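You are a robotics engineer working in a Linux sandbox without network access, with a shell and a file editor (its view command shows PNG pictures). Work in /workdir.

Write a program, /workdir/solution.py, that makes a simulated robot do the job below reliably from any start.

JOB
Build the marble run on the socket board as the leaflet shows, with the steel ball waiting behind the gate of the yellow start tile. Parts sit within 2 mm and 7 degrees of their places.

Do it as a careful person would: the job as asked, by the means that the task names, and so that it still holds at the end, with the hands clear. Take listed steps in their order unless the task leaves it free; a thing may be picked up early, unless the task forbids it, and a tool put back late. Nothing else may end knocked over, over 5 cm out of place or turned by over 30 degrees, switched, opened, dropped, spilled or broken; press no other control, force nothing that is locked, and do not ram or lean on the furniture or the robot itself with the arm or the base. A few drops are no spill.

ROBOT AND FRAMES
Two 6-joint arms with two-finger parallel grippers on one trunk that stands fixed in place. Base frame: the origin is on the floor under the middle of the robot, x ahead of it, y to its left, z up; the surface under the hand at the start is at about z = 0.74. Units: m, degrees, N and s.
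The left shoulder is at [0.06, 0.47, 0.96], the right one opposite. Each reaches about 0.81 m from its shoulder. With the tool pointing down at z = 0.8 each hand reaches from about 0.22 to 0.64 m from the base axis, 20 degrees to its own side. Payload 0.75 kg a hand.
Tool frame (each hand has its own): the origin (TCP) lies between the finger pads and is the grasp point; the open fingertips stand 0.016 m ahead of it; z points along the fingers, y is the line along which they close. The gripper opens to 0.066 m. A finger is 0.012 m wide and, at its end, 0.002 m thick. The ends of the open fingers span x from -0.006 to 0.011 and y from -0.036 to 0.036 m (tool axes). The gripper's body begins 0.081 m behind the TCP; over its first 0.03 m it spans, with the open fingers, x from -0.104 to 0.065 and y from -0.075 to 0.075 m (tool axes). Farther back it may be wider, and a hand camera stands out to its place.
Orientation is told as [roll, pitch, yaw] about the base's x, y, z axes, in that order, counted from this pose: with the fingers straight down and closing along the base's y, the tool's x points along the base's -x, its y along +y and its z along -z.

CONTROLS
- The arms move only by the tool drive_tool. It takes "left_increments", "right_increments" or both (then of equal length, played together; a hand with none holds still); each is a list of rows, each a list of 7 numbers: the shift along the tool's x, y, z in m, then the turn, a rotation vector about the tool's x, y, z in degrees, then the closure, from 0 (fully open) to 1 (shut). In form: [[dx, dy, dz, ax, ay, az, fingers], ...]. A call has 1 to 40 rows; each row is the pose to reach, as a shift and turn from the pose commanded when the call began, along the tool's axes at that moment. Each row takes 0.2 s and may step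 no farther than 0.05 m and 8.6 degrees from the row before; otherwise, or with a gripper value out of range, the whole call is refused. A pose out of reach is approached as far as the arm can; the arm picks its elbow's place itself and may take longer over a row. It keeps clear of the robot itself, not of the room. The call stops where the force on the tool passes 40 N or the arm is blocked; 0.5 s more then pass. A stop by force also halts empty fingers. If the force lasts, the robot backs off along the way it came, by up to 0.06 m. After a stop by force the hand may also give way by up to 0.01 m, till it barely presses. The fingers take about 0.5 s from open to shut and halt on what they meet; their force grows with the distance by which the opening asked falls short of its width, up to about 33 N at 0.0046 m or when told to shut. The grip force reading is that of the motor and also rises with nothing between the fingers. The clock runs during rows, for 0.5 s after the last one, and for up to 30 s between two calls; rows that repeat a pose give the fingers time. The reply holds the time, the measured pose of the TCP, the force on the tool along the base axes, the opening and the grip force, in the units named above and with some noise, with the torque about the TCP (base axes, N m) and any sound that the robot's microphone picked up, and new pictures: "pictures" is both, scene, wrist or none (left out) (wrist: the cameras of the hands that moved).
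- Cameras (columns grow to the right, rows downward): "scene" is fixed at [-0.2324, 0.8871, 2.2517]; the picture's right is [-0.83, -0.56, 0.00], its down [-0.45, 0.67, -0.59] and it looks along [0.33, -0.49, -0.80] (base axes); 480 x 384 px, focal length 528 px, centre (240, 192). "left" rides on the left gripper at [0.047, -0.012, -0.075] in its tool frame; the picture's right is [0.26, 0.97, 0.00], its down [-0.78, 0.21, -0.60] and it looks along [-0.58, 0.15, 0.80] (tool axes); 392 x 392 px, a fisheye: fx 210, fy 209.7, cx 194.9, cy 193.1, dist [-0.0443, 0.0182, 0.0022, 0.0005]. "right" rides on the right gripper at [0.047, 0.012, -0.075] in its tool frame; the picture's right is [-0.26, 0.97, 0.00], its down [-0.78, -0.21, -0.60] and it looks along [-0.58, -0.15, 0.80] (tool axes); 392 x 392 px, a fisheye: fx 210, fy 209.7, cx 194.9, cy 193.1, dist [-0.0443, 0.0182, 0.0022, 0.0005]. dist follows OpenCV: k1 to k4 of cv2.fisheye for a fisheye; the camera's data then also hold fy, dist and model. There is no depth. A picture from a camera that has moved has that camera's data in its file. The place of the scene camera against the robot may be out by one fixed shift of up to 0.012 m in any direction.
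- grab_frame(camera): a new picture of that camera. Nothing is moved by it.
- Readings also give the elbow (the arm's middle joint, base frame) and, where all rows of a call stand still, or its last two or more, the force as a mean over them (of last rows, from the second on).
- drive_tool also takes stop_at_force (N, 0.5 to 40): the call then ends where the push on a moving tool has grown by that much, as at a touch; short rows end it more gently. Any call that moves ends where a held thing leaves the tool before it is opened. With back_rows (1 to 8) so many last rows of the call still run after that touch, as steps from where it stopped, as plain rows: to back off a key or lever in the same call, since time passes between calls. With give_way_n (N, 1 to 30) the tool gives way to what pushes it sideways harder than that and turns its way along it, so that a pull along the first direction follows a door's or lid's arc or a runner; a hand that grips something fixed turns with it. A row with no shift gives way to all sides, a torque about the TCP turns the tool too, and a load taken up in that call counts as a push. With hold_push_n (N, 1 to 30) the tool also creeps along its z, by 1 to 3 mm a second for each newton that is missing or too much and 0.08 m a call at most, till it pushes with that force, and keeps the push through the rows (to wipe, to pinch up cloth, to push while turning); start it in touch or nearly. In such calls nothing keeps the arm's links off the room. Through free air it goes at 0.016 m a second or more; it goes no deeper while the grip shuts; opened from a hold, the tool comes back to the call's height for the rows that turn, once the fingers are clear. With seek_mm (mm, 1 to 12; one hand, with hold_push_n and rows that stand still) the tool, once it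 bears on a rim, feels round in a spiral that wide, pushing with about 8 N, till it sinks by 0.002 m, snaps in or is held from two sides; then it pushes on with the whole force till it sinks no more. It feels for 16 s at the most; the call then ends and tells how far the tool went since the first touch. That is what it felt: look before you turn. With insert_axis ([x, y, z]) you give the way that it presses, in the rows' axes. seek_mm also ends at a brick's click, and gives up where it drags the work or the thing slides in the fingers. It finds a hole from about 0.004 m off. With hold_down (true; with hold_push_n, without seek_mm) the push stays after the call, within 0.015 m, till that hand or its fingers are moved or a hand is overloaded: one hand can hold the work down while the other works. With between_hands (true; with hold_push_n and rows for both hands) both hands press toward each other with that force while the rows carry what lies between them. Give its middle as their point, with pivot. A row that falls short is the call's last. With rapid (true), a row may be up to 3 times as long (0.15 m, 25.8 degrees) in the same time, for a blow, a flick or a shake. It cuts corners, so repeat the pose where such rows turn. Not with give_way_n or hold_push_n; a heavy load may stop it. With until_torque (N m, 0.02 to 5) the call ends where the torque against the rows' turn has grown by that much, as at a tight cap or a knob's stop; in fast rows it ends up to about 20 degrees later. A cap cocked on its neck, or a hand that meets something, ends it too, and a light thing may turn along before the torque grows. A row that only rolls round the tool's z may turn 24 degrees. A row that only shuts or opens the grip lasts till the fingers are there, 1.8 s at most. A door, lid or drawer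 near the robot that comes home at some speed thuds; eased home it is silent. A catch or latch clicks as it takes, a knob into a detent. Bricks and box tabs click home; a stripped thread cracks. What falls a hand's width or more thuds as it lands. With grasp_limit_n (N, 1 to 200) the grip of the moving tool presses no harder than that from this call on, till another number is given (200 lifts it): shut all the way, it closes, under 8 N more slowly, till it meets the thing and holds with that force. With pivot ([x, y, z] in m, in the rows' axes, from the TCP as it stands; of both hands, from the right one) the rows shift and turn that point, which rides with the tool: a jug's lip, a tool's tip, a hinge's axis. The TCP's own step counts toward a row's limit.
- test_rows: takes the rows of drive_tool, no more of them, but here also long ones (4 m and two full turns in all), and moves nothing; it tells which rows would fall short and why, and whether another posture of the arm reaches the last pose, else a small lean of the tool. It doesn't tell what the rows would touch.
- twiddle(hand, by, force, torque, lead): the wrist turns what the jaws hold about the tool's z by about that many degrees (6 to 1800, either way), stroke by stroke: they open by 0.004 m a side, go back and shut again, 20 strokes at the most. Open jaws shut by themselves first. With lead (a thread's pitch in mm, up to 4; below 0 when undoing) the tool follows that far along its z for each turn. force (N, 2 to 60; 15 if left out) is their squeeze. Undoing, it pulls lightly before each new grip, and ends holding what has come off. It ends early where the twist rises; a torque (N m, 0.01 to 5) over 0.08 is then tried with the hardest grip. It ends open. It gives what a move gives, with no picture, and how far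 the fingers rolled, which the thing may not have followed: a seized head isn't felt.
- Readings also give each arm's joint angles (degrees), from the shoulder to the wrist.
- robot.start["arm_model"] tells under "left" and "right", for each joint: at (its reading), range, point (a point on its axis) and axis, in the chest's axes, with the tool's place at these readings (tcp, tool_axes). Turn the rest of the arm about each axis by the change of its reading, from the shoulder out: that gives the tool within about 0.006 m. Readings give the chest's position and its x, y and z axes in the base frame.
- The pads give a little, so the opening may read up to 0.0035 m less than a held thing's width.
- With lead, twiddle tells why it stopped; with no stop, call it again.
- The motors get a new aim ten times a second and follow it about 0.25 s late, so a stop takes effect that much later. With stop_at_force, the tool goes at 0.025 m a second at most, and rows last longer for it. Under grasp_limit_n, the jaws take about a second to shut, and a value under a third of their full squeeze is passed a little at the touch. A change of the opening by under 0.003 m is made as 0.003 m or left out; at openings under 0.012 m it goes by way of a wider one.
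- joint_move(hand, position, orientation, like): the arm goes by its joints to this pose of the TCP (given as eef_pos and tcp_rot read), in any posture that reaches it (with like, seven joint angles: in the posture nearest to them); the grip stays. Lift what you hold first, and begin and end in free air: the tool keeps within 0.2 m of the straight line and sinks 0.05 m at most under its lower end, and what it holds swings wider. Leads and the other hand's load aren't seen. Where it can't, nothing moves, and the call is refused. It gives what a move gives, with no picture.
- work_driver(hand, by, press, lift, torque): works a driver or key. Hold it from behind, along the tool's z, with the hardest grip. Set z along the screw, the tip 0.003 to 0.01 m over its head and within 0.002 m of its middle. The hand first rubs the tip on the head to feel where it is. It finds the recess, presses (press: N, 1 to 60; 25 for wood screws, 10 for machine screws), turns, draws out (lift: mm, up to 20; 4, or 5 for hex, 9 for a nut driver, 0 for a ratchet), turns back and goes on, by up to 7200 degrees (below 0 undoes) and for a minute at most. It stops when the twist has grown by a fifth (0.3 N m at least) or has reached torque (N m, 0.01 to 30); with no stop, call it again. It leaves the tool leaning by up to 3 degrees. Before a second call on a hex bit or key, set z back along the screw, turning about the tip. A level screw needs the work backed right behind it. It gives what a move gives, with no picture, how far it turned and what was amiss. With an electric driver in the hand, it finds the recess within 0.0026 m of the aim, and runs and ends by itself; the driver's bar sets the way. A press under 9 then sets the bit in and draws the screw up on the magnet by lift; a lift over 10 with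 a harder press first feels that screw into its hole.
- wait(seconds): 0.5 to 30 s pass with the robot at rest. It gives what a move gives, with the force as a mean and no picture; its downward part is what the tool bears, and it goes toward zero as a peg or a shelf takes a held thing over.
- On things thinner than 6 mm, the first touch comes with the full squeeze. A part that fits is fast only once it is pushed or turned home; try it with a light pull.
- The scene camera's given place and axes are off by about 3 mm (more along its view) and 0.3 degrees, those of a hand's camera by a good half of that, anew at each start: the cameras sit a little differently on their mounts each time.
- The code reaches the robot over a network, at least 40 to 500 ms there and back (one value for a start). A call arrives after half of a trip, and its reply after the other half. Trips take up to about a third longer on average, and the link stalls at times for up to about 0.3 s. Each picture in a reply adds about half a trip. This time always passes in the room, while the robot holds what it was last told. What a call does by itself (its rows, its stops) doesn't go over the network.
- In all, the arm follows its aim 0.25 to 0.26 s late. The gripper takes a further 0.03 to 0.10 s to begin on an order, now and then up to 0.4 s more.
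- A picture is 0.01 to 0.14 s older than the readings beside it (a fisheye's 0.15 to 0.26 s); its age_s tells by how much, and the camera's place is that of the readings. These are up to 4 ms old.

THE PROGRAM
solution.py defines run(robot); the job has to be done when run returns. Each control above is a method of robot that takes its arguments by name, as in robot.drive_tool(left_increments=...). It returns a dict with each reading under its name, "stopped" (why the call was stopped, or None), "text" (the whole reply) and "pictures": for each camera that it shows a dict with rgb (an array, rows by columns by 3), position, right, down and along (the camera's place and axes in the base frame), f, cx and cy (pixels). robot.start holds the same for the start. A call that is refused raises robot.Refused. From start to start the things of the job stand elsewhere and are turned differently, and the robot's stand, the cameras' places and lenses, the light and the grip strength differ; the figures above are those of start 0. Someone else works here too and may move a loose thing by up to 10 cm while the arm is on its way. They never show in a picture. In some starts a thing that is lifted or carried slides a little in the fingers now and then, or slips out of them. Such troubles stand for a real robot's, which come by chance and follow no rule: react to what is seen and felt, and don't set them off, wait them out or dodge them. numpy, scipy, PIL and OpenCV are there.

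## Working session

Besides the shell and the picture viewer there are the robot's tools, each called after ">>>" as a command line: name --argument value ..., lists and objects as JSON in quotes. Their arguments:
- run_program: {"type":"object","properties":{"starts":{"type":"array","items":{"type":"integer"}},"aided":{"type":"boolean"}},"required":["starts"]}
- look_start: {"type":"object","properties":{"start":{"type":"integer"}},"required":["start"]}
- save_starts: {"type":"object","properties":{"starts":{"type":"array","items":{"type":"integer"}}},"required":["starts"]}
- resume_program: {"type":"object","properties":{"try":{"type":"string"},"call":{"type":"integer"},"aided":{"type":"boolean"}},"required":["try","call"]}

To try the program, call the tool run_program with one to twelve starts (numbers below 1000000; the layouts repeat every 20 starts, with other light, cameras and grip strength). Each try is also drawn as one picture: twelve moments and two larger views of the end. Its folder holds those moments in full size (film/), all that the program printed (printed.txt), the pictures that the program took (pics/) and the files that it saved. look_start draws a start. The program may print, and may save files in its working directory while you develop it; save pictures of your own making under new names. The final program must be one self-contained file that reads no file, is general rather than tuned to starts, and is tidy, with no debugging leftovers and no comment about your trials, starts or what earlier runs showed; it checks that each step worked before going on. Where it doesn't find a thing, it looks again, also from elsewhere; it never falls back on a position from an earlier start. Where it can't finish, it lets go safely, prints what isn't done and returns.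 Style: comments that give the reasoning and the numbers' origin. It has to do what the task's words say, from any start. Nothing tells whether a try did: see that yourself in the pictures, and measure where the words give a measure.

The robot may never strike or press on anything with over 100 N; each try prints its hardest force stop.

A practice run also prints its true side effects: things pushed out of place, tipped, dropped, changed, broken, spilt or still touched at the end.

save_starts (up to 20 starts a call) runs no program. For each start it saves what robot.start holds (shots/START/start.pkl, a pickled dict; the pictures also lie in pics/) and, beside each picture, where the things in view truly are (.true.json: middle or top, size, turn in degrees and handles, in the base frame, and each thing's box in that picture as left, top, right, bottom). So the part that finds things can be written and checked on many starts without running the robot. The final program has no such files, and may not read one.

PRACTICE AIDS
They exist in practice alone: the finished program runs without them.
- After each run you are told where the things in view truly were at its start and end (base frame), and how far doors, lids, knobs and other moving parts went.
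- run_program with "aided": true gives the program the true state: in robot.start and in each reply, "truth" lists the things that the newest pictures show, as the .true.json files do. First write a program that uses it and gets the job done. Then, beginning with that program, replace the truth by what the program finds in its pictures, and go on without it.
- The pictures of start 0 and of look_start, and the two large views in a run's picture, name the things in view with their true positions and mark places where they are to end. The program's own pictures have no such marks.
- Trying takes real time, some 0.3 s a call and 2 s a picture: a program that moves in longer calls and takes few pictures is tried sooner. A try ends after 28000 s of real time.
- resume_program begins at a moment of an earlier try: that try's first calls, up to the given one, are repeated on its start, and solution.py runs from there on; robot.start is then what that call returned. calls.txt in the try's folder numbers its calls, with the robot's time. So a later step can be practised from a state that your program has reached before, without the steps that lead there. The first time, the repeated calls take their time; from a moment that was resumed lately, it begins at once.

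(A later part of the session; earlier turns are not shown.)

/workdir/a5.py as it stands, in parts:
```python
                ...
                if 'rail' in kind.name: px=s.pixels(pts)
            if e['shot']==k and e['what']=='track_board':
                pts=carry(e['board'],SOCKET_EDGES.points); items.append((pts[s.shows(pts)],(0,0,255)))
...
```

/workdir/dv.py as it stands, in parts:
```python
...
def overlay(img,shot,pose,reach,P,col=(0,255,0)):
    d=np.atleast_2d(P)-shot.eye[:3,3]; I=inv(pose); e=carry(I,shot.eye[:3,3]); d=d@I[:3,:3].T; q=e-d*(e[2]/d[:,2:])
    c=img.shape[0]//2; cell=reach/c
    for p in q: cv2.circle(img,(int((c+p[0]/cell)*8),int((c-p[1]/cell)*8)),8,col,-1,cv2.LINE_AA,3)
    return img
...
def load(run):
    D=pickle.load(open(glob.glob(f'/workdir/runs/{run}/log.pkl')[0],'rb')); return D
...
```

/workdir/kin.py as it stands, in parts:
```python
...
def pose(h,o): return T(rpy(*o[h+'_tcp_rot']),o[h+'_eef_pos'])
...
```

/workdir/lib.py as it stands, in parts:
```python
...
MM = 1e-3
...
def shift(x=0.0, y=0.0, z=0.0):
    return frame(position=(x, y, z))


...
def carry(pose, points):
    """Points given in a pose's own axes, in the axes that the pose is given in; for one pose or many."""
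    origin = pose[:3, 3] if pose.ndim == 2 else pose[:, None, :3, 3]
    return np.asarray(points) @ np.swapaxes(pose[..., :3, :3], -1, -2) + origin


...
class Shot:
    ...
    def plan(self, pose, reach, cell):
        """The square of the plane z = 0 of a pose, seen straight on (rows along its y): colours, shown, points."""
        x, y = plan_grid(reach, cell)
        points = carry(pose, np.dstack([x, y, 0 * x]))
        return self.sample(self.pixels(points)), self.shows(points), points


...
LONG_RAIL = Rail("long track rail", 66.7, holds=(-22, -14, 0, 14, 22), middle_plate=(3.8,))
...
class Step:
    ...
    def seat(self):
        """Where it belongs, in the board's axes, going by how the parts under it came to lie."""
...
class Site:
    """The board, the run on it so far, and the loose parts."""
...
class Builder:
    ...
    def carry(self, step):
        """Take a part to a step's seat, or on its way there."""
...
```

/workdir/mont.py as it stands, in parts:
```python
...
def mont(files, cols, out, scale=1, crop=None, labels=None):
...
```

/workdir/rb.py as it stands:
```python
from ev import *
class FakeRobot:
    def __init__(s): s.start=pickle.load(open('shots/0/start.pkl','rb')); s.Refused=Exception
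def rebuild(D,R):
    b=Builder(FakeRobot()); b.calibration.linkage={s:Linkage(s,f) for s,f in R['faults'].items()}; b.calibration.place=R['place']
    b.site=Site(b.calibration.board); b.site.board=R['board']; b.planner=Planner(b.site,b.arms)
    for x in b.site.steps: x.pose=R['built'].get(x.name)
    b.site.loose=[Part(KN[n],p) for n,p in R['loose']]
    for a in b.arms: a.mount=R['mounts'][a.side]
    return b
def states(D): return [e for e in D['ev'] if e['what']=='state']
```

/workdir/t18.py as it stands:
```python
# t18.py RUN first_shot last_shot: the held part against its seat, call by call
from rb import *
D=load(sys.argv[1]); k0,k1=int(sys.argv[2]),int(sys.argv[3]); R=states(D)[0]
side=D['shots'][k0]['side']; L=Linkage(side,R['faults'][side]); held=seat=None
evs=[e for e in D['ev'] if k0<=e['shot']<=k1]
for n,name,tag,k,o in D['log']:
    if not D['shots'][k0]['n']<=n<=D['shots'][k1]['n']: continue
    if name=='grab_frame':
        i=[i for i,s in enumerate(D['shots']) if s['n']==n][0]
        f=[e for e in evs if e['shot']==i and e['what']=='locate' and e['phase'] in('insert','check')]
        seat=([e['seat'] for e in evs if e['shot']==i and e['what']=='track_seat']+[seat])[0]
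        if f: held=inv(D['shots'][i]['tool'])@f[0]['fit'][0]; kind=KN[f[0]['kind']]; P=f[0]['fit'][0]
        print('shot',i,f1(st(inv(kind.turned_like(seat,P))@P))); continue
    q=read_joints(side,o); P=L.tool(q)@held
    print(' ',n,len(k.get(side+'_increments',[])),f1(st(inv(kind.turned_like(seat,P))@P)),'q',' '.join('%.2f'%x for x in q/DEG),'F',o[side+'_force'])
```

View /workdir/v/a.png

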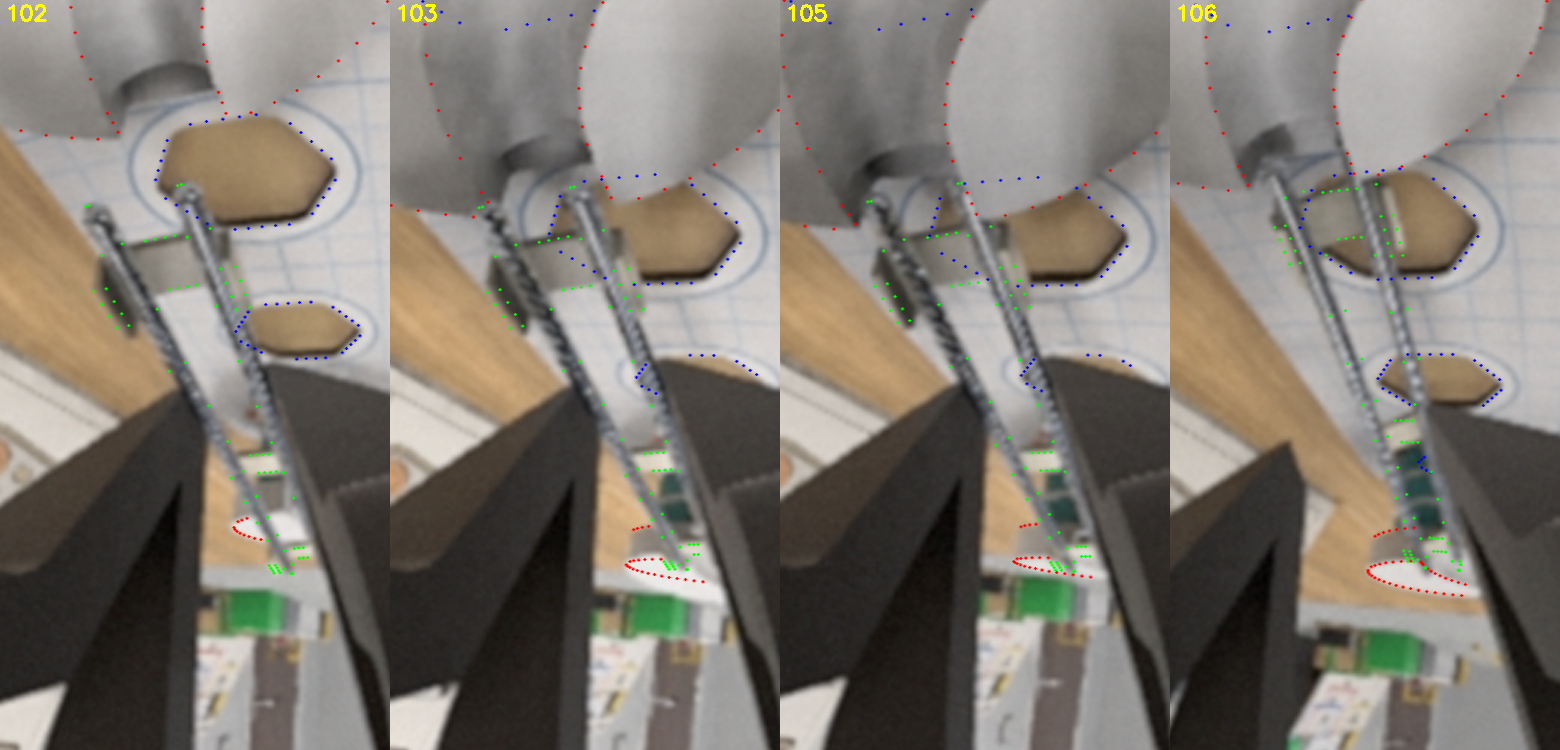

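```bash
cd /workdir && export OMP_NUM_THREADS=1 OPENBLAS_NUM_THREADS=1 && cat > a6.py <<'E'
# a6.py RUN:k,k: the long rail's seat seen straight on (x from tower 2 to 3 rightwards), with the nominal pockets
from rb import *
ims=[]
for a in sys.argv[1:]:
    D=load(a.split(':')[0])
    for k in map(int,a.split(':')[1].split(',')):
        s=mk(D['shots'][k]); B=[e for e in D['ev'] if e['what']=='track_board' and e['shot']==k][-1]['board']
        S=Site(B)
        for x in S.steps: x.pose=x.seat()
        x=[x for x in S.steps if x.kind is LONG_RAIL][0]; pose=B@x.pose@shift(z=4*MM); reach=0.115
        im=plan(s,pose,reach,0.16e-3,grid=0,gamma=0.8)
        for t in x.rests_on: overlay(im,s,pose,reach,carry(B@t.pose,(t.kind.inner+t.kind.rim).points),(255,0,0))
        c=im.shape[0]//2; im=np.ascontiguousarray(im[c-120:c+120][::1]); cv2.putText(im,'%s %d %s'%(a[:11],k,s.side),(5,20),0,0.6,(255,255,0),2); ims.append(im)
mont(ims,1,'v/a.png')
E
timeout 200 python3 a6.py 017_start67:107,108 017_start74:106,107 && echo ok; timeout 100 python3 t18.py 017_start74 98 105
```

```text
ok
shot 98 [3.0 1.6 21.9 -6.5 -0.1 -0.5]
  345 4 [1.2 -0.7 10.5 -6.9 0.0 -0.3] q 35.47 61.48 51.07 37.00 29.55 -91.61 F [-2.8, -0.9, -1.4]
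  346 3 [3.0 -2.0 13.3 -7.3 -0.2 -0.0] q 35.48 61.51 50.60 37.04 29.64 -91.88 F [-13.1, -8.2, -0.5]
  347 5 [-1.2 0.6 1.3 -6.4 0.6 -0.2] q 35.47 62.45 50.56 36.52 29.83 -91.38 F [-0.9, -0.1, -2.3]
shot 99 [-3.8 2.1 3.9 -7.9 2.1 -0.3]
  349 4 [-3.6 1.1 7.3 -8.0 2.1 -0.3] q 35.42 62.19 50.45 36.15 30.04 -90.98 F [13.1, 8.7, -4.7]
  350 3 [0.9 -0.6 13.3 -7.1 -0.2 0.1] q 34.87 62.77 48.79 39.96 31.73 -93.47 F [-0.5, -0.6, -0.3]
  351 3 [4.2 -2.7 18.6 -7.6 -1.1 0.0] q 34.85 62.73 48.30 40.99 31.59 -94.02 F [0.1, -0.5, -2.1]
  352 6 [2.1 -1.0 9.7 -7.2 -0.6 0.1] q 34.91 63.44 48.37 41.03 31.36 -94.28 F [-0.6, 0.1, -0.3]
shot 100 [1.6 -1.5 9.2 -7.1 -0.5 -0.1]
  354 4 [1.7 -1.2 7.8 -7.1 -0.5 -0.3] q 35.00 63.54 48.39 40.85 31.18 -93.97 F [-4.2, -2.9, 0.1]
shot 101 [1.8 -1.1 7.9 -7.2 -0.7 -0.2]
  356 4 [1.8 -0.4 5.5 -7.1 -0.8 0.1] q 34.98 63.81 48.32 41.37 31.24 -94.61 F [11.8, 7.2, -2.1]
shot 102 [5.0 -1.4 4.8 -3.7 -4.5 1.6]
  358 4 [6.0 -2.5 9.4 -4.1 -4.6 1.7] q 34.96 63.38 48.43 41.41 31.16 -94.70 F [7.2, 3.0, -2.2]
  359 3 [3.4 0.5 10.8 -7.2 -0.0 0.2] q 36.82 60.64 52.44 30.51 26.72 -86.19 F [5.4, 3.4, -2.5]
  360 3 [2.8 -1.7 11.8 -8.2 0.3 0.3] q 36.86 60.57 52.60 29.83 25.88 -86.28 F [9.1, 6.2, -2.8]
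  361 5 [1.2 -0.8 7.0 -7.8 0.6 0.4] q 36.80 61.02 52.44 29.86 26.15 -86.35 F [-10.6, -6.1, 1.9]
shot 103 [-0.0 0.0 8.4 -6.8 -0.0 0.4]
  363 3 [-1.1 -1.4 9.5 -6.8 0.0 0.2] q 36.68 61.02 52.21 29.42 26.37 -85.88 F [-9.2, -6.5, -1.1]
  364 3 [4.0 -3.2 15.8 -7.0 -1.4 0.2] q 36.64 61.02 51.53 31.63 26.40 -87.20 F [-6.4, -3.6, -0.6]
  365 3 [2.2 -3.0 14.5 -6.5 -1.0 -0.4] q 36.64 61.06 51.41 30.22 26.81 -85.40 F [-11.2, -7.8, -1.0]
  366 3 [3.8 -2.6 15.8 -6.6 -1.3 0.0] q 36.63 61.00 51.40 31.24 26.85 -86.56 F [0.3, -0.6, -1.3]
  367 6 [0.9 -0.4 5.5 -6.0 -0.8 0.1] q 36.62 61.83 51.42 31.30 26.85 -86.82 F [6.6, 5.0, -2.0]
shot 104 [0.3 0.3 5.8 -4.9 -1.8 0.0]
  369 2 [-0.2 -0.4 6.0 -5.1 -1.7 -0.0] q 36.62 61.81 51.47 31.01 26.67 -86.70 F [11.8, 6.8, -1.3]
  370 5 [2.2 -0.2 25.1 -5.2 -1.4 0.1] q 36.62 59.64 51.81 28.73 28.36 -84.50 F [17.2, 10.9, -2.9]
shot 105 [-1.8 0.4 1.4 0.0 -0.6 -0.0]
```

```bash
cd /workdir; ls; wc -l src/*; cat src/50_arm.py
```

```text
X.pkl
a1.py
a2.py
a3.py
a4.py
a5.py
a6.py
build.sh
c8.py
cal0.pkl
dev.py
dv.py
e1.py
ed.py
ev.py
geo.py
kin.py
lib.py
m1.py
m2.py
m3.py
m4.py
m5.py
mont.py
mv.py
old
p1.py
pics
rb.py
res.py
resume.py
runs
shots
solution.py
src
start0
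t1.py
t10.py
t11.py
t12.py
t13.py
t14.py
t15.py
t16.py
t17.py
t18.py
t19.py
t2.py
t20.py
t21.py
t22.py
t23.py
t24.py
t3.py
t4.py
t5.py
t6.py
t7.py
t8.py
t9.py
v
vis.py
x3.py
x4.py
xlib.py
  100 src/10_geometry.py
  113 src/20_linkage.py
  226 src/30_pictures.py
   79 src/35_hand.py
  109 src/40_board.py
  438 src/45_parts.py
  177 src/50_arm.py
  179 src/55_site.py
  101 src/60_plan.py
  421 src/70_job.py
 1943 total
# --------------------------------------------------------------------------
# Moving an arm
# --------------------------------------------------------------------------

def resting(side, q):
    """The command at which the joints rest at q; they sag in proportion to their load."""
    return q - np.array([0, 0.18, 0.075, 0.6, 0.6, 0]) * DEG * weight_torques(side, q)


def stiction(side, q):
    """How far beyond that a command must lead for a joint to move (command less reading, going both ways)."""
    return np.array([0.18, 0.38 + 0.095 * weight_torques(side, q)[1], 0.47, 0.33, 0.28, 0.35]) * DEG


def bearing(side, position):
    offset = np.asarray(position)[:2] - shoulder(side)[:2]
    return np.arctan2(offset[1], offset[0])


class Arm:
    """One arm, moved in true poses and with its joints' friction allowed for."""

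    def __init__(self, robot, side, calibration):
        self.robot, self.side, self.calibration = robot, side, calibration
        self.mount = nominal_mount(side)
        self.closure = 0.0
        self.picture = robot.start["pictures"].get(side)
        self.read(robot.start)
        self.command = read_pose(side, robot.start)   # rows count from it

    @property
    def linkage(self):
        return self.calibration.linkage[self.side]

    @property
    def tool(self):
        return self.linkage.tool(self.q)

    def read(self, reply):
        self.q = read_joints(self.side, reply)
        self.gap = reply[self.side + "_finger_gap"]

    def can_reach(self, pose, spare=0.0):
        return joint_room(self.linkage.solve(pose)).min() >= spare

    def strain(self, poses):
        """A cost for each of many poses that grows toward the joints' limits; infinite close to them."""
        usual = self.linkage.bend(np.array([0, 45, 70, 0, 50, 0]) * DEG)
        room = joint_room(joints_for(self.side, poses) - usual)
        return np.where(room.min(1) > 3 * DEG, 2 * (ramp(room, 15 * DEG, 0) ** 2).sum(1), np.inf)

    def swing(self, q):
        """Go by joint_move, which also sets the command anew; only for free air."""
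        self.command = chain(self.side, resting(self.side, q))[0]
        angles = Rotation.from_matrix((self.command @ DOWN)[:3, :3]).as_euler("xyz", degrees=True)
        try:
            self.robot.joint_move(hand=self.side, position=self.command[:3, 3].tolist(), orientation=angles.tolist())
        except self.robot.Refused as refusal:
            raise Trouble(f"the {self.side} arm refused a move: {refusal}") from refusal
        # It returns as the arm arrives, and a picture is up to 0.26 s old.
        self.read(self.robot.wait(seconds=0.5))

    def play(self, commands):
        """Send joint commands, one a row; steps that are too long for a row are split."""
        poses, last = [], self.command
        for q in commands:
            pose = chain(self.side, q)[0]
            step = to_step(inv(last) @ pose)
            parts = 1 + int(max(norm(step[:3]) / 0.049, norm(step[3:]) / (8.5 * DEG)))
            poses += [between(last, pose, (k + 1) / parts) for k in range(parts)]
            last = pose
        for first in range(0, len(poses), 40):
            batch = poses[first:first + 40]
            steps = [to_step(inv(self.command) @ pose) for pose in batch]
            rows = [np.r_[step[:3], step[3:] / DEG, self.closure].tolist() for step in steps]
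            reply = self.robot.drive_tool(**{self.side + "_increments": rows})
            self.read(reply)
            self.command = batch[-1]
            if reply["stopped"] or "out of reach" in reply["text"]:
                self.swing(self.q)
                raise Trouble(f"the {self.side} arm was stopped: {reply['stopped'] or 'out of reach'}")

    def follow(self, path):
        """Go through joint readings, one a row, each joint's command leading it by its friction."""
        commands, lead, last = [], np.zeros(6), self.q
        for q in path:
            lead = np.clip(lead + (q - last) / (0.15 * DEG), -1, 1)
            commands.append(resting(self.side, q) + lead * stiction(self.side, q))
            last = q
        self.play(commands + [commands[-1], resting(self.side, last)])

    def straight(self, start, end, speed):
        step = to_step(inv(start) @ end)
        rows = 1 + int(max(norm(step[:3]) / (0.2 * speed), norm(step[3:]) / (7 * DEG)))
        return [self.linkage.solve(between(start, end, (k + 1) / rows)) for k in range(rows)]

    def move(self, *poses, speed=0.15):
        """Go in straight lines through true poses."""
        self.follow([q for a, b in zip((self.tool,) + poses, poses) for q in self.straight(a, b, speed)])

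    def sweep(self, start, end, speed=0.2):
        """The way between two poses by the joints, at a height that changes evenly."""
        q0, q1 = self.linkage.solve(start), self.linkage.solve(end)
        rows = 1 + int(max(norm((end - start)[:3, 3]) / (0.2 * speed), np.abs(q1 - q0).max() / (7 * DEG)))
        path = []
        for share in np.arange(1, rows + 1) / rows:
            q = q0 + share * (q1 - q0)
            pose = self.linkage.tool(q)
            pose[2, 3] = start[2, 3] + share * (end[2, 3] - start[2, 3])
            lifted = self.linkage.solve(pose)
            path.append(lifted if joint_room(lifted).min() > -3 * DEG else q)
        return path

    def lever(self, point):
        """How a point that rides with the tool shifts and turns with each joint."""
        _, points, axes = chain(self.side, self.q + self.linkage.bend(self.q))
        return np.r_[np.cross(axes, point - points).T, axes.T]

    def line_up(self, held, goal, within, above, tries=12):
        """Bring what rides on the tool (held) to where lowering the shoulder alone takes it to the goal.

        The joints move in jerks of about 0.2 degrees.  That is 2 mm from the shoulder
        but 0.6 mm from the wrist, so the wrist is nudged till a jerk lands well.  This is
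        done so far above the goal that nothing is touched; within is in the goal's axes.
        """
        heading = turn("z", -np.arctan2(goal[1, 0], goal[0, 0]))[:3, :3]
        weights = np.delete(np.kron(np.eye(2), heading) / within[:, None], 2, 0)
        for number in range(tries):
            now = self.tool @ held
            lever = self.lever(now[:3, 3])
            miss = np.r_[(goal - now)[:3, 3], to_step(goal @ inv(now))[3:]]
            high = -miss[2]
            # Whatever changes the height will be made up for by the shoulder.
            levelled = weights @ (np.eye(6) - np.outer(lever[:, 1] / lever[2, 1], np.eye(6)[2]))
            miss, others = levelled @ miss, levelled @ np.delete(lever, 1, 1)
            if norm(miss) < 1.35 + 0.05 * number:
                return True
            if high < above - 1.2 * MM:
                self.lower(high - above - 0.5 * MM)
                continue
            best = np.inf, None
            for used in itertools.product((0, 1), repeat=5):
                rows = others * used
                step = np.linalg.lstsq(rows, miss, rcond=1e-6)[0]
                scatter = rows * np.array([0.08, 0.2, 0.12, 0.18, 0.16]) * DEG
                left = norm(rows @ step - miss) ** 2 + 0.5 * norm(scatter) ** 2
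                if any(used) and left < best[0]:
                    best = left, np.insert(step, 1, 0.0)
            step, stick = best[1], stiction(self.side, self.q)
            far = np.abs(step) > 0.3 * DEG
            rest = resting(self.side, self.q + np.where(far, step, 0))
            push = np.where(far, stick, np.maximum(np.abs(step) / 0.22, 1.3 * stick)) * np.sign(np.round(step, 6))
            self.play([rest + push] * (2 if far.any() else 1) + [rest])
        return False

    def lower(self, depth, speed=0.02):
        """Lower the hand by the shoulder alone, so that the other joints stay as they were lined up."""
        angle = -depth / self.lever(self.tool[:3, 3])[2, 1]
        rows = 1 + int(abs(depth) / (0.2 * speed))
        self.follow([self.q + np.eye(6)[1] * angle * (k + 1) / rows for k in range(rows)])

    def set_gap(self, gap):
        """Open or shut the fingers while the arm rests."""
        self.closure = float(np.clip(1 - gap / FULL_GAP, 0, 1))
        self.play([resting(self.side, self.q)] * 2)

    def shot(self):
        """The latest picture, with the camera's pose as now calibrated."""
        shot = Shot(self.picture, self.tool @ self.mount)
        mask_hand(shot, self.tool, self.gap)
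        return shot

    def look(self):
        self.picture = self.robot.grab_frame(camera=self.side)["pictures"][self.side]
        return self.shot()
```

```bash
cd /workdir; cat src/70_job.py
```

```text
# --------------------------------------------------------------------------
# The job
# --------------------------------------------------------------------------

SAFE_Z = TABLE_Z + 0.15   # a TCP at this height keeps the hand and its load over the finished run
MOST_CARRIES = 70         # the 16 parts take up to about 26, counting those to places in between
MOST_REPEATS = 4          # of the same trouble at the same step


class Builder:
    def __init__(self, robot):
        self.calibration = Calibration()
        self.arms = [Arm(robot, side, self.calibration) for side in ("right", "left")]
        self.busy = list(self.arms)   # the arms that are not parked
        self.site = self.planner = None
        self.load = None              # the part in the fingers

    # Getting about

    def rise(self, arm):
        """Go straight up out of the work."""
        if arm.tool[2, 3] < SAFE_Z - 0.01:
            arm.move(shift(z=SAFE_Z - arm.tool[2, 3]) @ arm.tool)

    def park(self, arm):
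        self.rise(arm)
        spot = shoulder(arm.side) + (0.28, -0.06 * SIDE[arm.side], 0.0)
        arm.swing(arm.linkage.solve(tool_pose(spot, bearing(arm.side, spot))))
        self.busy.remove(arm)

    def engage(self, arm):
        """Only one arm is over the table at a time."""
        for other in list(self.busy):
            if other is not arm:
                self.park(other)
        self.busy = [arm]

    def travel(self, arm, goal):
        """Go to a pose near the work, as low as is safe, since a part that slips from a low hand stays upright."""
        self.engage(arm)
        points, load = hand_points(arm.gap), self.load
        if load:
            points = np.r_[points, carry(load.held, load.kind.hull)]
        start = arm.tool
        for height in np.arange(min(start[2, 3], goal[2, 3]), SAFE_Z + 0.05, 0.01):
            up, over = (shift(z=max(0, height - pose[2, 3])) @ pose for pose in (start, goal))
            path = arm.sweep(up, over, 0.15 if load else 0.25)
            tools = np.array([arm.linkage.tool(q) for q in path])
            # On the way the joints trail their commands by up to a centimetre.
            if self.site.is_clear(carry(tools, points), 15 * MM, 11 * MM, load, TRAY_Z, leaflet=False).all():
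                break
        rising = arm.straight(start, up, 0.1) if up[2, 3] > start[2, 3] else []
        sinking = arm.straight(over, goal, 0.1) if over[2, 3] > goal[2, 3] else []
        arm.follow(rising + rising[-1:] + path + path[-1:] + sinking)

    @staticmethod
    def reachable_view(arm, spot, twist, tilt, roll=0.0):
        """A tool pose at the spot, twisted from the arm's bearing; drawn back or righted as far as the arm needs."""
        heading = bearing(arm.side, spot)
        changes = sorted(itertools.product(range(25), range(9)), key=lambda change: change[0] + 2 * change[1])
        for back, righted in changes:
            position = spot - 0.01 * back * np.array([np.cos(heading), np.sin(heading), 0])
            pose = tool_pose(position, heading + twist, tilt - 5 * DEG * righted, roll)
            if arm.can_reach(pose, 2 * DEG):
                return pose
        raise Trouble(f"the {arm.side} arm finds no pose to look from")

    # Finding things

    def find_board(self, arm, built=()):
        """Find the board from high up, trying several poses."""
        self.engage(arm)
        self.rise(arm)
        s = SIDE[arm.side]
        for x, y, z, tilt in ((0.42, 0.08, 0.96, 22), (0.36, 0.1, 1.0, 10), (0.46, 0.2, 0.98, 25), (0.38, -0.02, 1.0, 30)):
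            arm.swing(arm.linkage.solve(tool_pose((x, s * y, z), -s * 15 * DEG, tilt * DEG)))
            fit = search_board(arm.look(), built)
            if fit:
                return fit
        raise Trouble("the socket board was not found")

    def calibrate(self, arm):
        """Look at the board from postures like those of the work, the first of them well above it."""
        fit = self.find_board(arm)
        mount = find_mount(arm.side, [arm.picture, arm.robot.start["pictures"][arm.side]], arm.gap)
        fit = fit._replace(pose=arm.tool @ mount @ inv(arm.tool @ arm.mount) @ fit.pose)
        arm.mount = mount
        s, missed = SIDE[arm.side], 0
        self.note_board(arm, fit)
        middle = self.calibration.board[:3, 3]
        for forward, out, up, twist, tilt, roll in (
                (0.0, 0.08, 0.12, 20, 15, 0), (-0.01, 0.12, 0.06, -50, 0, 0), (-0.02, 0.1, 0.05, 90, 0, 0),
                (0.0, 0.03, 0.05, 0, 33, 0), (0.03, 0.09, 0.04, 30, 15, -15), (-0.14, 0.22, 0.07, 0, 15, 0)):
            pose = self.reachable_view(arm, middle + (forward, s * out, up), s * twist * DEG, tilt * DEG, s * roll * DEG)
            arm.follow(arm.sweep(arm.tool, pose))
            fit = fit_edges(arm.look(), self.calibration.board, SOCKET_EDGES, slack(10, 10, 3, 3), (10, 7, 5, 3, 2, 1.5))
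            if fit.holds(0.8, 60):
                self.note_board(arm, fit)
            elif (missed := missed + 1) > 1:
                raise Trouble("the board is not where it was")

    def note_board(self, arm, fit):
        self.calibration.add(arm.side, arm.q, fit)
        # Six errors of one standard deviation each come to 2.5.
        if self.calibration.worst_miss() > 15:
            raise Trouble("the board has moved between two pictures")

    def survey_views(self, arm):
        """Yield pictures of the arm's side of the table, its tray first."""
        s = SIDE[arm.side]
        for forward, out in ((-0.06, 0.33), (0.06, 0.33), (0.02, 0.1), (-0.12, 0.1), (0.0, 0.24), (0.0, 0.45), (-0.14, 0.4)):
            self.engage(arm)
            self.rise(arm)
            spot = np.array([self.site.board[0, 3] + forward, s * out, BOARD_Z + 0.15])
            arm.follow(arm.sweep(arm.tool, self.reachable_view(arm, spot, -bearing(arm.side, spot), 10 * DEG)))
            yield arm.look()

    def find(self, kind):
        """The loose parts of a kind.  The arm on whose side they are laid out looks first, and at all of its tray."""
        site = self.site
        if site.missing(kind) > 0:
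            neighbours = [other for other in KINDS if (other is RISER) == (kind is RISER)]
            views = itertools.chain(*map(self.survey_views, self.arms[::-1] if kind is RISER else self.arms))
            for number, shot in enumerate(views):
                site.scan(shot, neighbours)
                if all(site.missing(other) <= 0 for other in (neighbours if number < 1 else [kind])):
                    break
        parts = [part for part in site.loose if part.kind is kind]
        if not parts:
            # What doesn't show from high up may yet show from close by.
            parts = [part for part in site.doubtful if part.kind is kind][-1:]
            site.loose += parts
        if not parts:
            raise Trouble(f"no {kind.name} was found")
        # One that lies on the board or close by would be in the way.
        return [part for part in parts if apart(part.pose, site.board) < 0.19] or parts

    def sight(self, shot, part):
        """A loose part's pose, close to where it was last seen; a slight lean is more likely the picture's than its own."""
        lean, yaw = (2, 10) if isinstance(part.kind, Disc) else (0.5, 3)
        fit = locate(shot.behind(self.site.solids(part)), part.kind, part.pose, slack(3, 1.5, lean, yaw), slack(5, 5, 10, 2 * yaw))
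        if not fit.holds(part.kind.likely):
            raise Trouble(f"the {part.kind.name} is no longer where it was seen")
        return fit.pose if lean_of(fit.pose) > 4 * DEG else level(*fit.pose[:3, 3], yaw_of(fit.pose))

    def range_ball(self, arm, shot, ball):
        """The ball is too small to tell its height by its size; a second line of sight tells it to about 1 mm."""
        hover = arm.tool
        views = [hover @ shift(-15 * MM, side * 26 * MM) for side in (-1, 1)]
        views = [view for view in views if arm.can_reach(view) and self.site.hand_is_clear(view[None], arm.gap, ball)[0]]
        if views:
            arm.move(views[0])
            second = arm.look()
            seen = self.sight(second, ball)
            height = min(np.arange(TABLE_Z + 4 * MM, TABLE_Z + 35 * MM, 0.25 * MM),
                         key=lambda z: apart(shot.along_sight(ball.pose, z), second.along_sight(seen, z)))
            # If that about agrees with where it was thought to lie, the two are equally good.
            agrees = abs(height - ball.pose[2, 3]) < 4 * MM
            ball.pose = shot.along_sight(ball.pose, (height + ball.pose[2, 3]) / 2 if agrees else height)
            arm.move(hover)

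    def sight_load(self, arm, shot):
        """See how the part sits in the fingers now."""
        part = self.load
        if not part.kind.fills(arm.gap):
            raise Trouble(f"the {part.kind.name} has slipped out")
        # The ball mirrors the black fingers, and can't slide far without falling.
        if part.kind is not BALL:
            fit = locate_held(shot, part.kind, arm.tool, part.held)
            if not fit.holds(0.58):
                raise Trouble(f"the {part.kind.name} is not seen in the fingers")
            part.held = inv(arm.tool) @ fit.pose
        part.pose = arm.tool @ part.held

    # Carrying one part

    def approach(self, parts, step):
        """Hover over a part as last seen from there, and return the plan for it."""
        looked = None
        for _ in range(5):
            leg = self.planner.best_leg(parts, self.site.board @ step.seat())
            part, arm, kind = leg.part, leg.arm, leg.part.kind
            hover = shift(z=HOVER) @ part.pose @ leg.grip
            if looked is arm and apart(hover, arm.tool) < 12 * MM and angle_between(hover, arm.tool) < 12 * DEG:
                return leg
            arm.closure = 1 - kind.opening / FULL_GAP
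            self.travel(arm, hover)
            shot = arm.look()
            part.pose = self.sight(shot, part)
            if kind is BALL:
                self.range_ball(arm, shot, part)
            parts, looked = [part], arm
        raise Trouble(f"the {kind.name} does not stay put")

    @staticmethod
    def straddle(arm, kind, grip):
        """Bring the open fingers down beside a part."""
        # Just over the part the fingers are centred, so that neither comes down on it.
        entry = shift(z=11 * MM) @ grip
        arm.move(entry, speed=0.06)
        if np.abs(to_step(inv(entry @ PINCH) @ arm.tool @ PINCH)[:2]).max() > 1.3 * MM:
            arm.line_up(PINCH, entry @ PINCH, slack(0.8, 1, 3, 3), -1 * MM, tries=5)
        arm.move(grip, speed=0.04)
        for _ in range(2):
            high = (arm.tool @ PINCH - grip @ PINCH)[2, 3]
            if abs(high) > 1.0 * MM:
                arm.lower(high)
        if (arm.tool @ PINCH - grip @ PINCH)[2, 3] > 4 * MM:
            raise Trouble(f"the fingers do not get down beside the {kind.name}")

    def pick(self, leg):
        """Take the part and lift it."""
        part, arm, kind = leg.part, leg.arm, leg.part.kind
        self.straddle(arm, kind, part.pose @ leg.grip)
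        part.held, part.taken_at = inv(arm.tool) @ part.pose, arm.tool
        arm.set_gap(0)
        if not kind.fills(arm.gap):
            raise Trouble(f"the fingers missed the {kind.name}")
        self.load = part
        arm.move(shift(z=HOVER) @ arm.tool, speed=0.06)
        self.sight_load(arm, arm.look())

    def put_down(self, leg):
        """Leave the part at a place in between; there a millimetre more or less doesn't matter."""
        part, arm = leg.part, leg.arm
        self.travel(arm, shift(z=HOVER) @ leg.goal @ inv(part.held))
        self.sight_load(arm, arm.look())
        arm.move(shift(z=2.5 * MM) @ leg.goal @ inv(part.held), speed=0.04)
        arm.lower((arm.tool @ part.held - leg.goal)[2, 3] - 0.5 * MM)
        part.pose = level(*(arm.tool @ part.held)[:2, 3], leg.goal[2, 3], yaw_of(arm.tool @ part.held))
        self.let_go(arm)

    def insert(self, leg, step):
        """Line the part up over its seat and let it drop in.

        Pushed down in the fingers, a part goes in only if it is right to half a millimetre, and
        may shove the loose board; let go just over its seat, it finds its way from 2 mm off.
        """
        part, arm, kind, site = leg.part, leg.arm, leg.part.kind, self.site
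        way = inv(site.board @ step.seat()) @ leg.goal
        step.tries += 1
        self.travel(arm, shift(z=HOVER) @ leg.goal @ inv(part.held))
        for attempt in range(9):
            shot = arm.look()
            self.sight_load(arm, shot)
            goal = shift(z=kind.drop) @ site.track_seat(shot.behind(kind.solids(part.pose)), step) @ way
            miss = to_step(inv(goal) @ part.pose)
            high = (part.pose - goal)[2, 3]
            if high < kind.within[2] and norm(np.delete(miss / kind.within, 2)) < 2 + 0.3 * attempt:
                self.let_go(arm)
                return
            above = kind.guided - kind.drop + 3.5 * MM
            if high > 10 * MM or norm(miss[:2]) > 4 * MM or norm(miss[3:]) > 6 * DEG:
                if high < above:
                    arm.lower(high - above)
                arm.move(shift(z=above) @ goal @ inv(part.held), speed=0.05)
            arm.line_up(part.held, goal, kind.within, above)
            arm.lower((arm.tool @ part.held - goal)[2, 3])
        raise Trouble(f"the {kind.name} does not line up with its seat")

    def let_go(self, arm):
        arm.set_gap(self.load.kind.opening)
        self.load = None
        arm.move(shift(z=HOVER) @ arm.tool, speed=0.05)

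    def check(self, arm, step):
        """Look at a step's seat, and count the step as built if its part sits there; one that lies askew is loose."""
        site, kind = self.site, step.kind
        shot = arm.look()
        step.pose = None
        seat = site.track_seat(shot.behind(kind.solids(site.board @ step.seat())), step)
        fit = locate(shot.behind(site.solids()), kind, seat, kind.play, slack(4, 4, 10, 60 if isinstance(kind, Disc) else 4))
        seat = kind.turned_like(seat, fit.pose)
        miss = to_step(inv(seat) @ fit.pose)
        # At an empty seat about 40 % of the edges match by chance, and more where the fit is free to roam.
        if fit.holds(0.6) and kind.sits(miss):
            step.pose = inv(site.board) @ seat @ level(miss[0], miss[1], 0, miss[5])
        elif not fit.holds(0.75) or miss[2] < -6 * MM and isinstance(kind, Disc):   # that is the riser under it
            return None
        return fit.pose

    def carry(self, step):
        """Take a part to a step's seat, or on its way there."""
        leg = self.approach(self.find(step.kind), step)
        self.pick(leg)
        if not leg.final:
            self.put_down(leg)
            return
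        self.insert(leg, step)
        self.site.loose.remove(leg.part)
        self.check(leg.arm, step)
        if step.pose is None:
            self.examine(step, [leg.arm.tool])

    # Putting things right

    def examine(self, step, views=()):
        """Check a step from close by, and from up to three sides before giving it up."""
        views, askew = list(views), None
        while len(views) < 3:
            arm, view = self.planner.view(step.kind, self.site.board @ step.seat(), views)
            views.append(view)
            arm.closure = 1 - step.kind.opening / FULL_GAP
            self.travel(arm, view)
            pose = self.check(arm, step)
            if step.pose is not None:
                return
            askew = askew if pose is None else pose
        if askew is not None:
            print(f"{step.name}: it lies askew")
            self.site.loose.append(Part(step.kind, askew))

    def straighten(self, step):
        """Look at a tile, and turn it back if a rail has twisted it; each socket of its tower has 4 degrees of play."""
        site, kind = self.site, step.kind
        arm, grip = self.planner.grip_in_place(step)
        arm.closure = 1 - kind.opening / FULL_GAP
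        for attempt in range(4):
            self.travel(arm, shift(z=HOVER) @ site.board @ step.pose @ grip)
            shot = arm.look()
            site.track_board(shot, step.pose[:3, 3])
            seen = site.track_tile(shot, step, slack(1, 0.3, 0.3, 5))
            twist = yaw_of(inv(step.nominal) @ step.pose)
            if not seen or abs(twist) < (3.5 + 0.7 * attempt) * DEG:
                return
            if attempt < 3:
                tile = site.board @ step.pose
                self.straddle(arm, kind, tile @ grip)
                arm.set_gap(0)
                arm.move(tile @ turn("z", -twist) @ inv(tile) @ arm.tool, speed=0.02)
                arm.set_gap(kind.opening)
                arm.move(shift(z=HOVER) @ arm.tool, speed=0.05)
                step.pose = step.pose @ turn("z", -twist)
        print(f"{step.name}: it stays twisted by {twist / DEG:.0f} degrees")

    def inspect(self):
        """Check each part that has none on it, from the top down, and the seat that a part was last brought to."""
        for step in reversed(self.site.steps):
            if step.tries and all(under.pose is not None for under in step.rests_on) and not self.site.carried_by(step):
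                self.examine(step)

    def free_hands(self):
        """Put what is still held back where it was taken, open the fingers and get clear."""
        for arm in self.busy:
            if self.load and self.load.kind.fills(arm.gap):
                try:
                    arm.move(shift(z=HOVER / 2) @ arm.tool, speed=0.05)
                    self.travel(arm, shift(z=HOVER) @ self.load.taken_at)
                    arm.move(shift(z=2 * MM) @ self.load.taken_at, speed=0.03)
                except Trouble as trouble:
                    print(f"Putting the {self.load.kind.name} back: {trouble}")
            if self.load:
                self.load.pose, self.load = self.load.taken_at @ self.load.held, None
            arm.set_gap(min(FULL_GAP, arm.gap + 10 * MM))
            self.rise(arm)

    def recover(self):
        """Whatever went wrong, anything may have moved: find the board, check the run, and forget the loose parts."""
        site = self.site
        self.free_hands()
        site.doubtful, site.loose = site.doubtful + site.loose, []
        board = self.find_board(self.busy[0], [(step.kind, step.pose) for step in site.built()]).pose
        site.board = level(*board[:2, 3], self.calibration.board[2, 3], yaw_of(board))
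        site.track_board(self.busy[0].shot())
        self.inspect()

    # The whole job

    def prepare(self):
        self.calibration.reset()
        for arm in self.arms:
            self.calibrate(arm)
        self.site = Site(self.calibration.board)
        self.planner = Planner(self.site, self.arms)

    def build(self):
        troubles, troubled = Counter(), False
        for _ in range(MOST_CARRIES):
            try:
                if self.site is None:
                    self.prepare()
                elif troubled:
                    self.recover()
                troubled = False
                if self.site.next_step():
                    self.carry(self.site.next_step())
                if not self.site.next_step():
                    for step in self.site.steps:
                        if isinstance(step.kind, Tile):
                            self.straighten(step)
                    self.inspect()
                if not self.site.next_step():
                    return
            except Trouble as trouble:
                print(f"Trouble: {trouble}")
                troubled = True
                key = str(trouble), self.site and self.site.next_step()
                troubles[key] += 1
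                if troubles[key] == MOST_REPEATS:
                    return

    def finish(self):
        """Leave the hands empty and clear of the table, and tell what is missing."""
        try:
            self.free_hands()
            for arm in list(self.busy):
                self.park(arm)
        except Trouble as trouble:
            print(f"The hands may not be clear: {trouble}")
        if self.site is None:
            print("Not done: nothing is built")
        elif self.site.next_step():
            print("Not done: " + "; ".join(step.name for step in self.site.steps if step.pose is None))


def run(robot):
    builder = Builder(robot)
    try:
        builder.build()
    finally:
        builder.finish()
```

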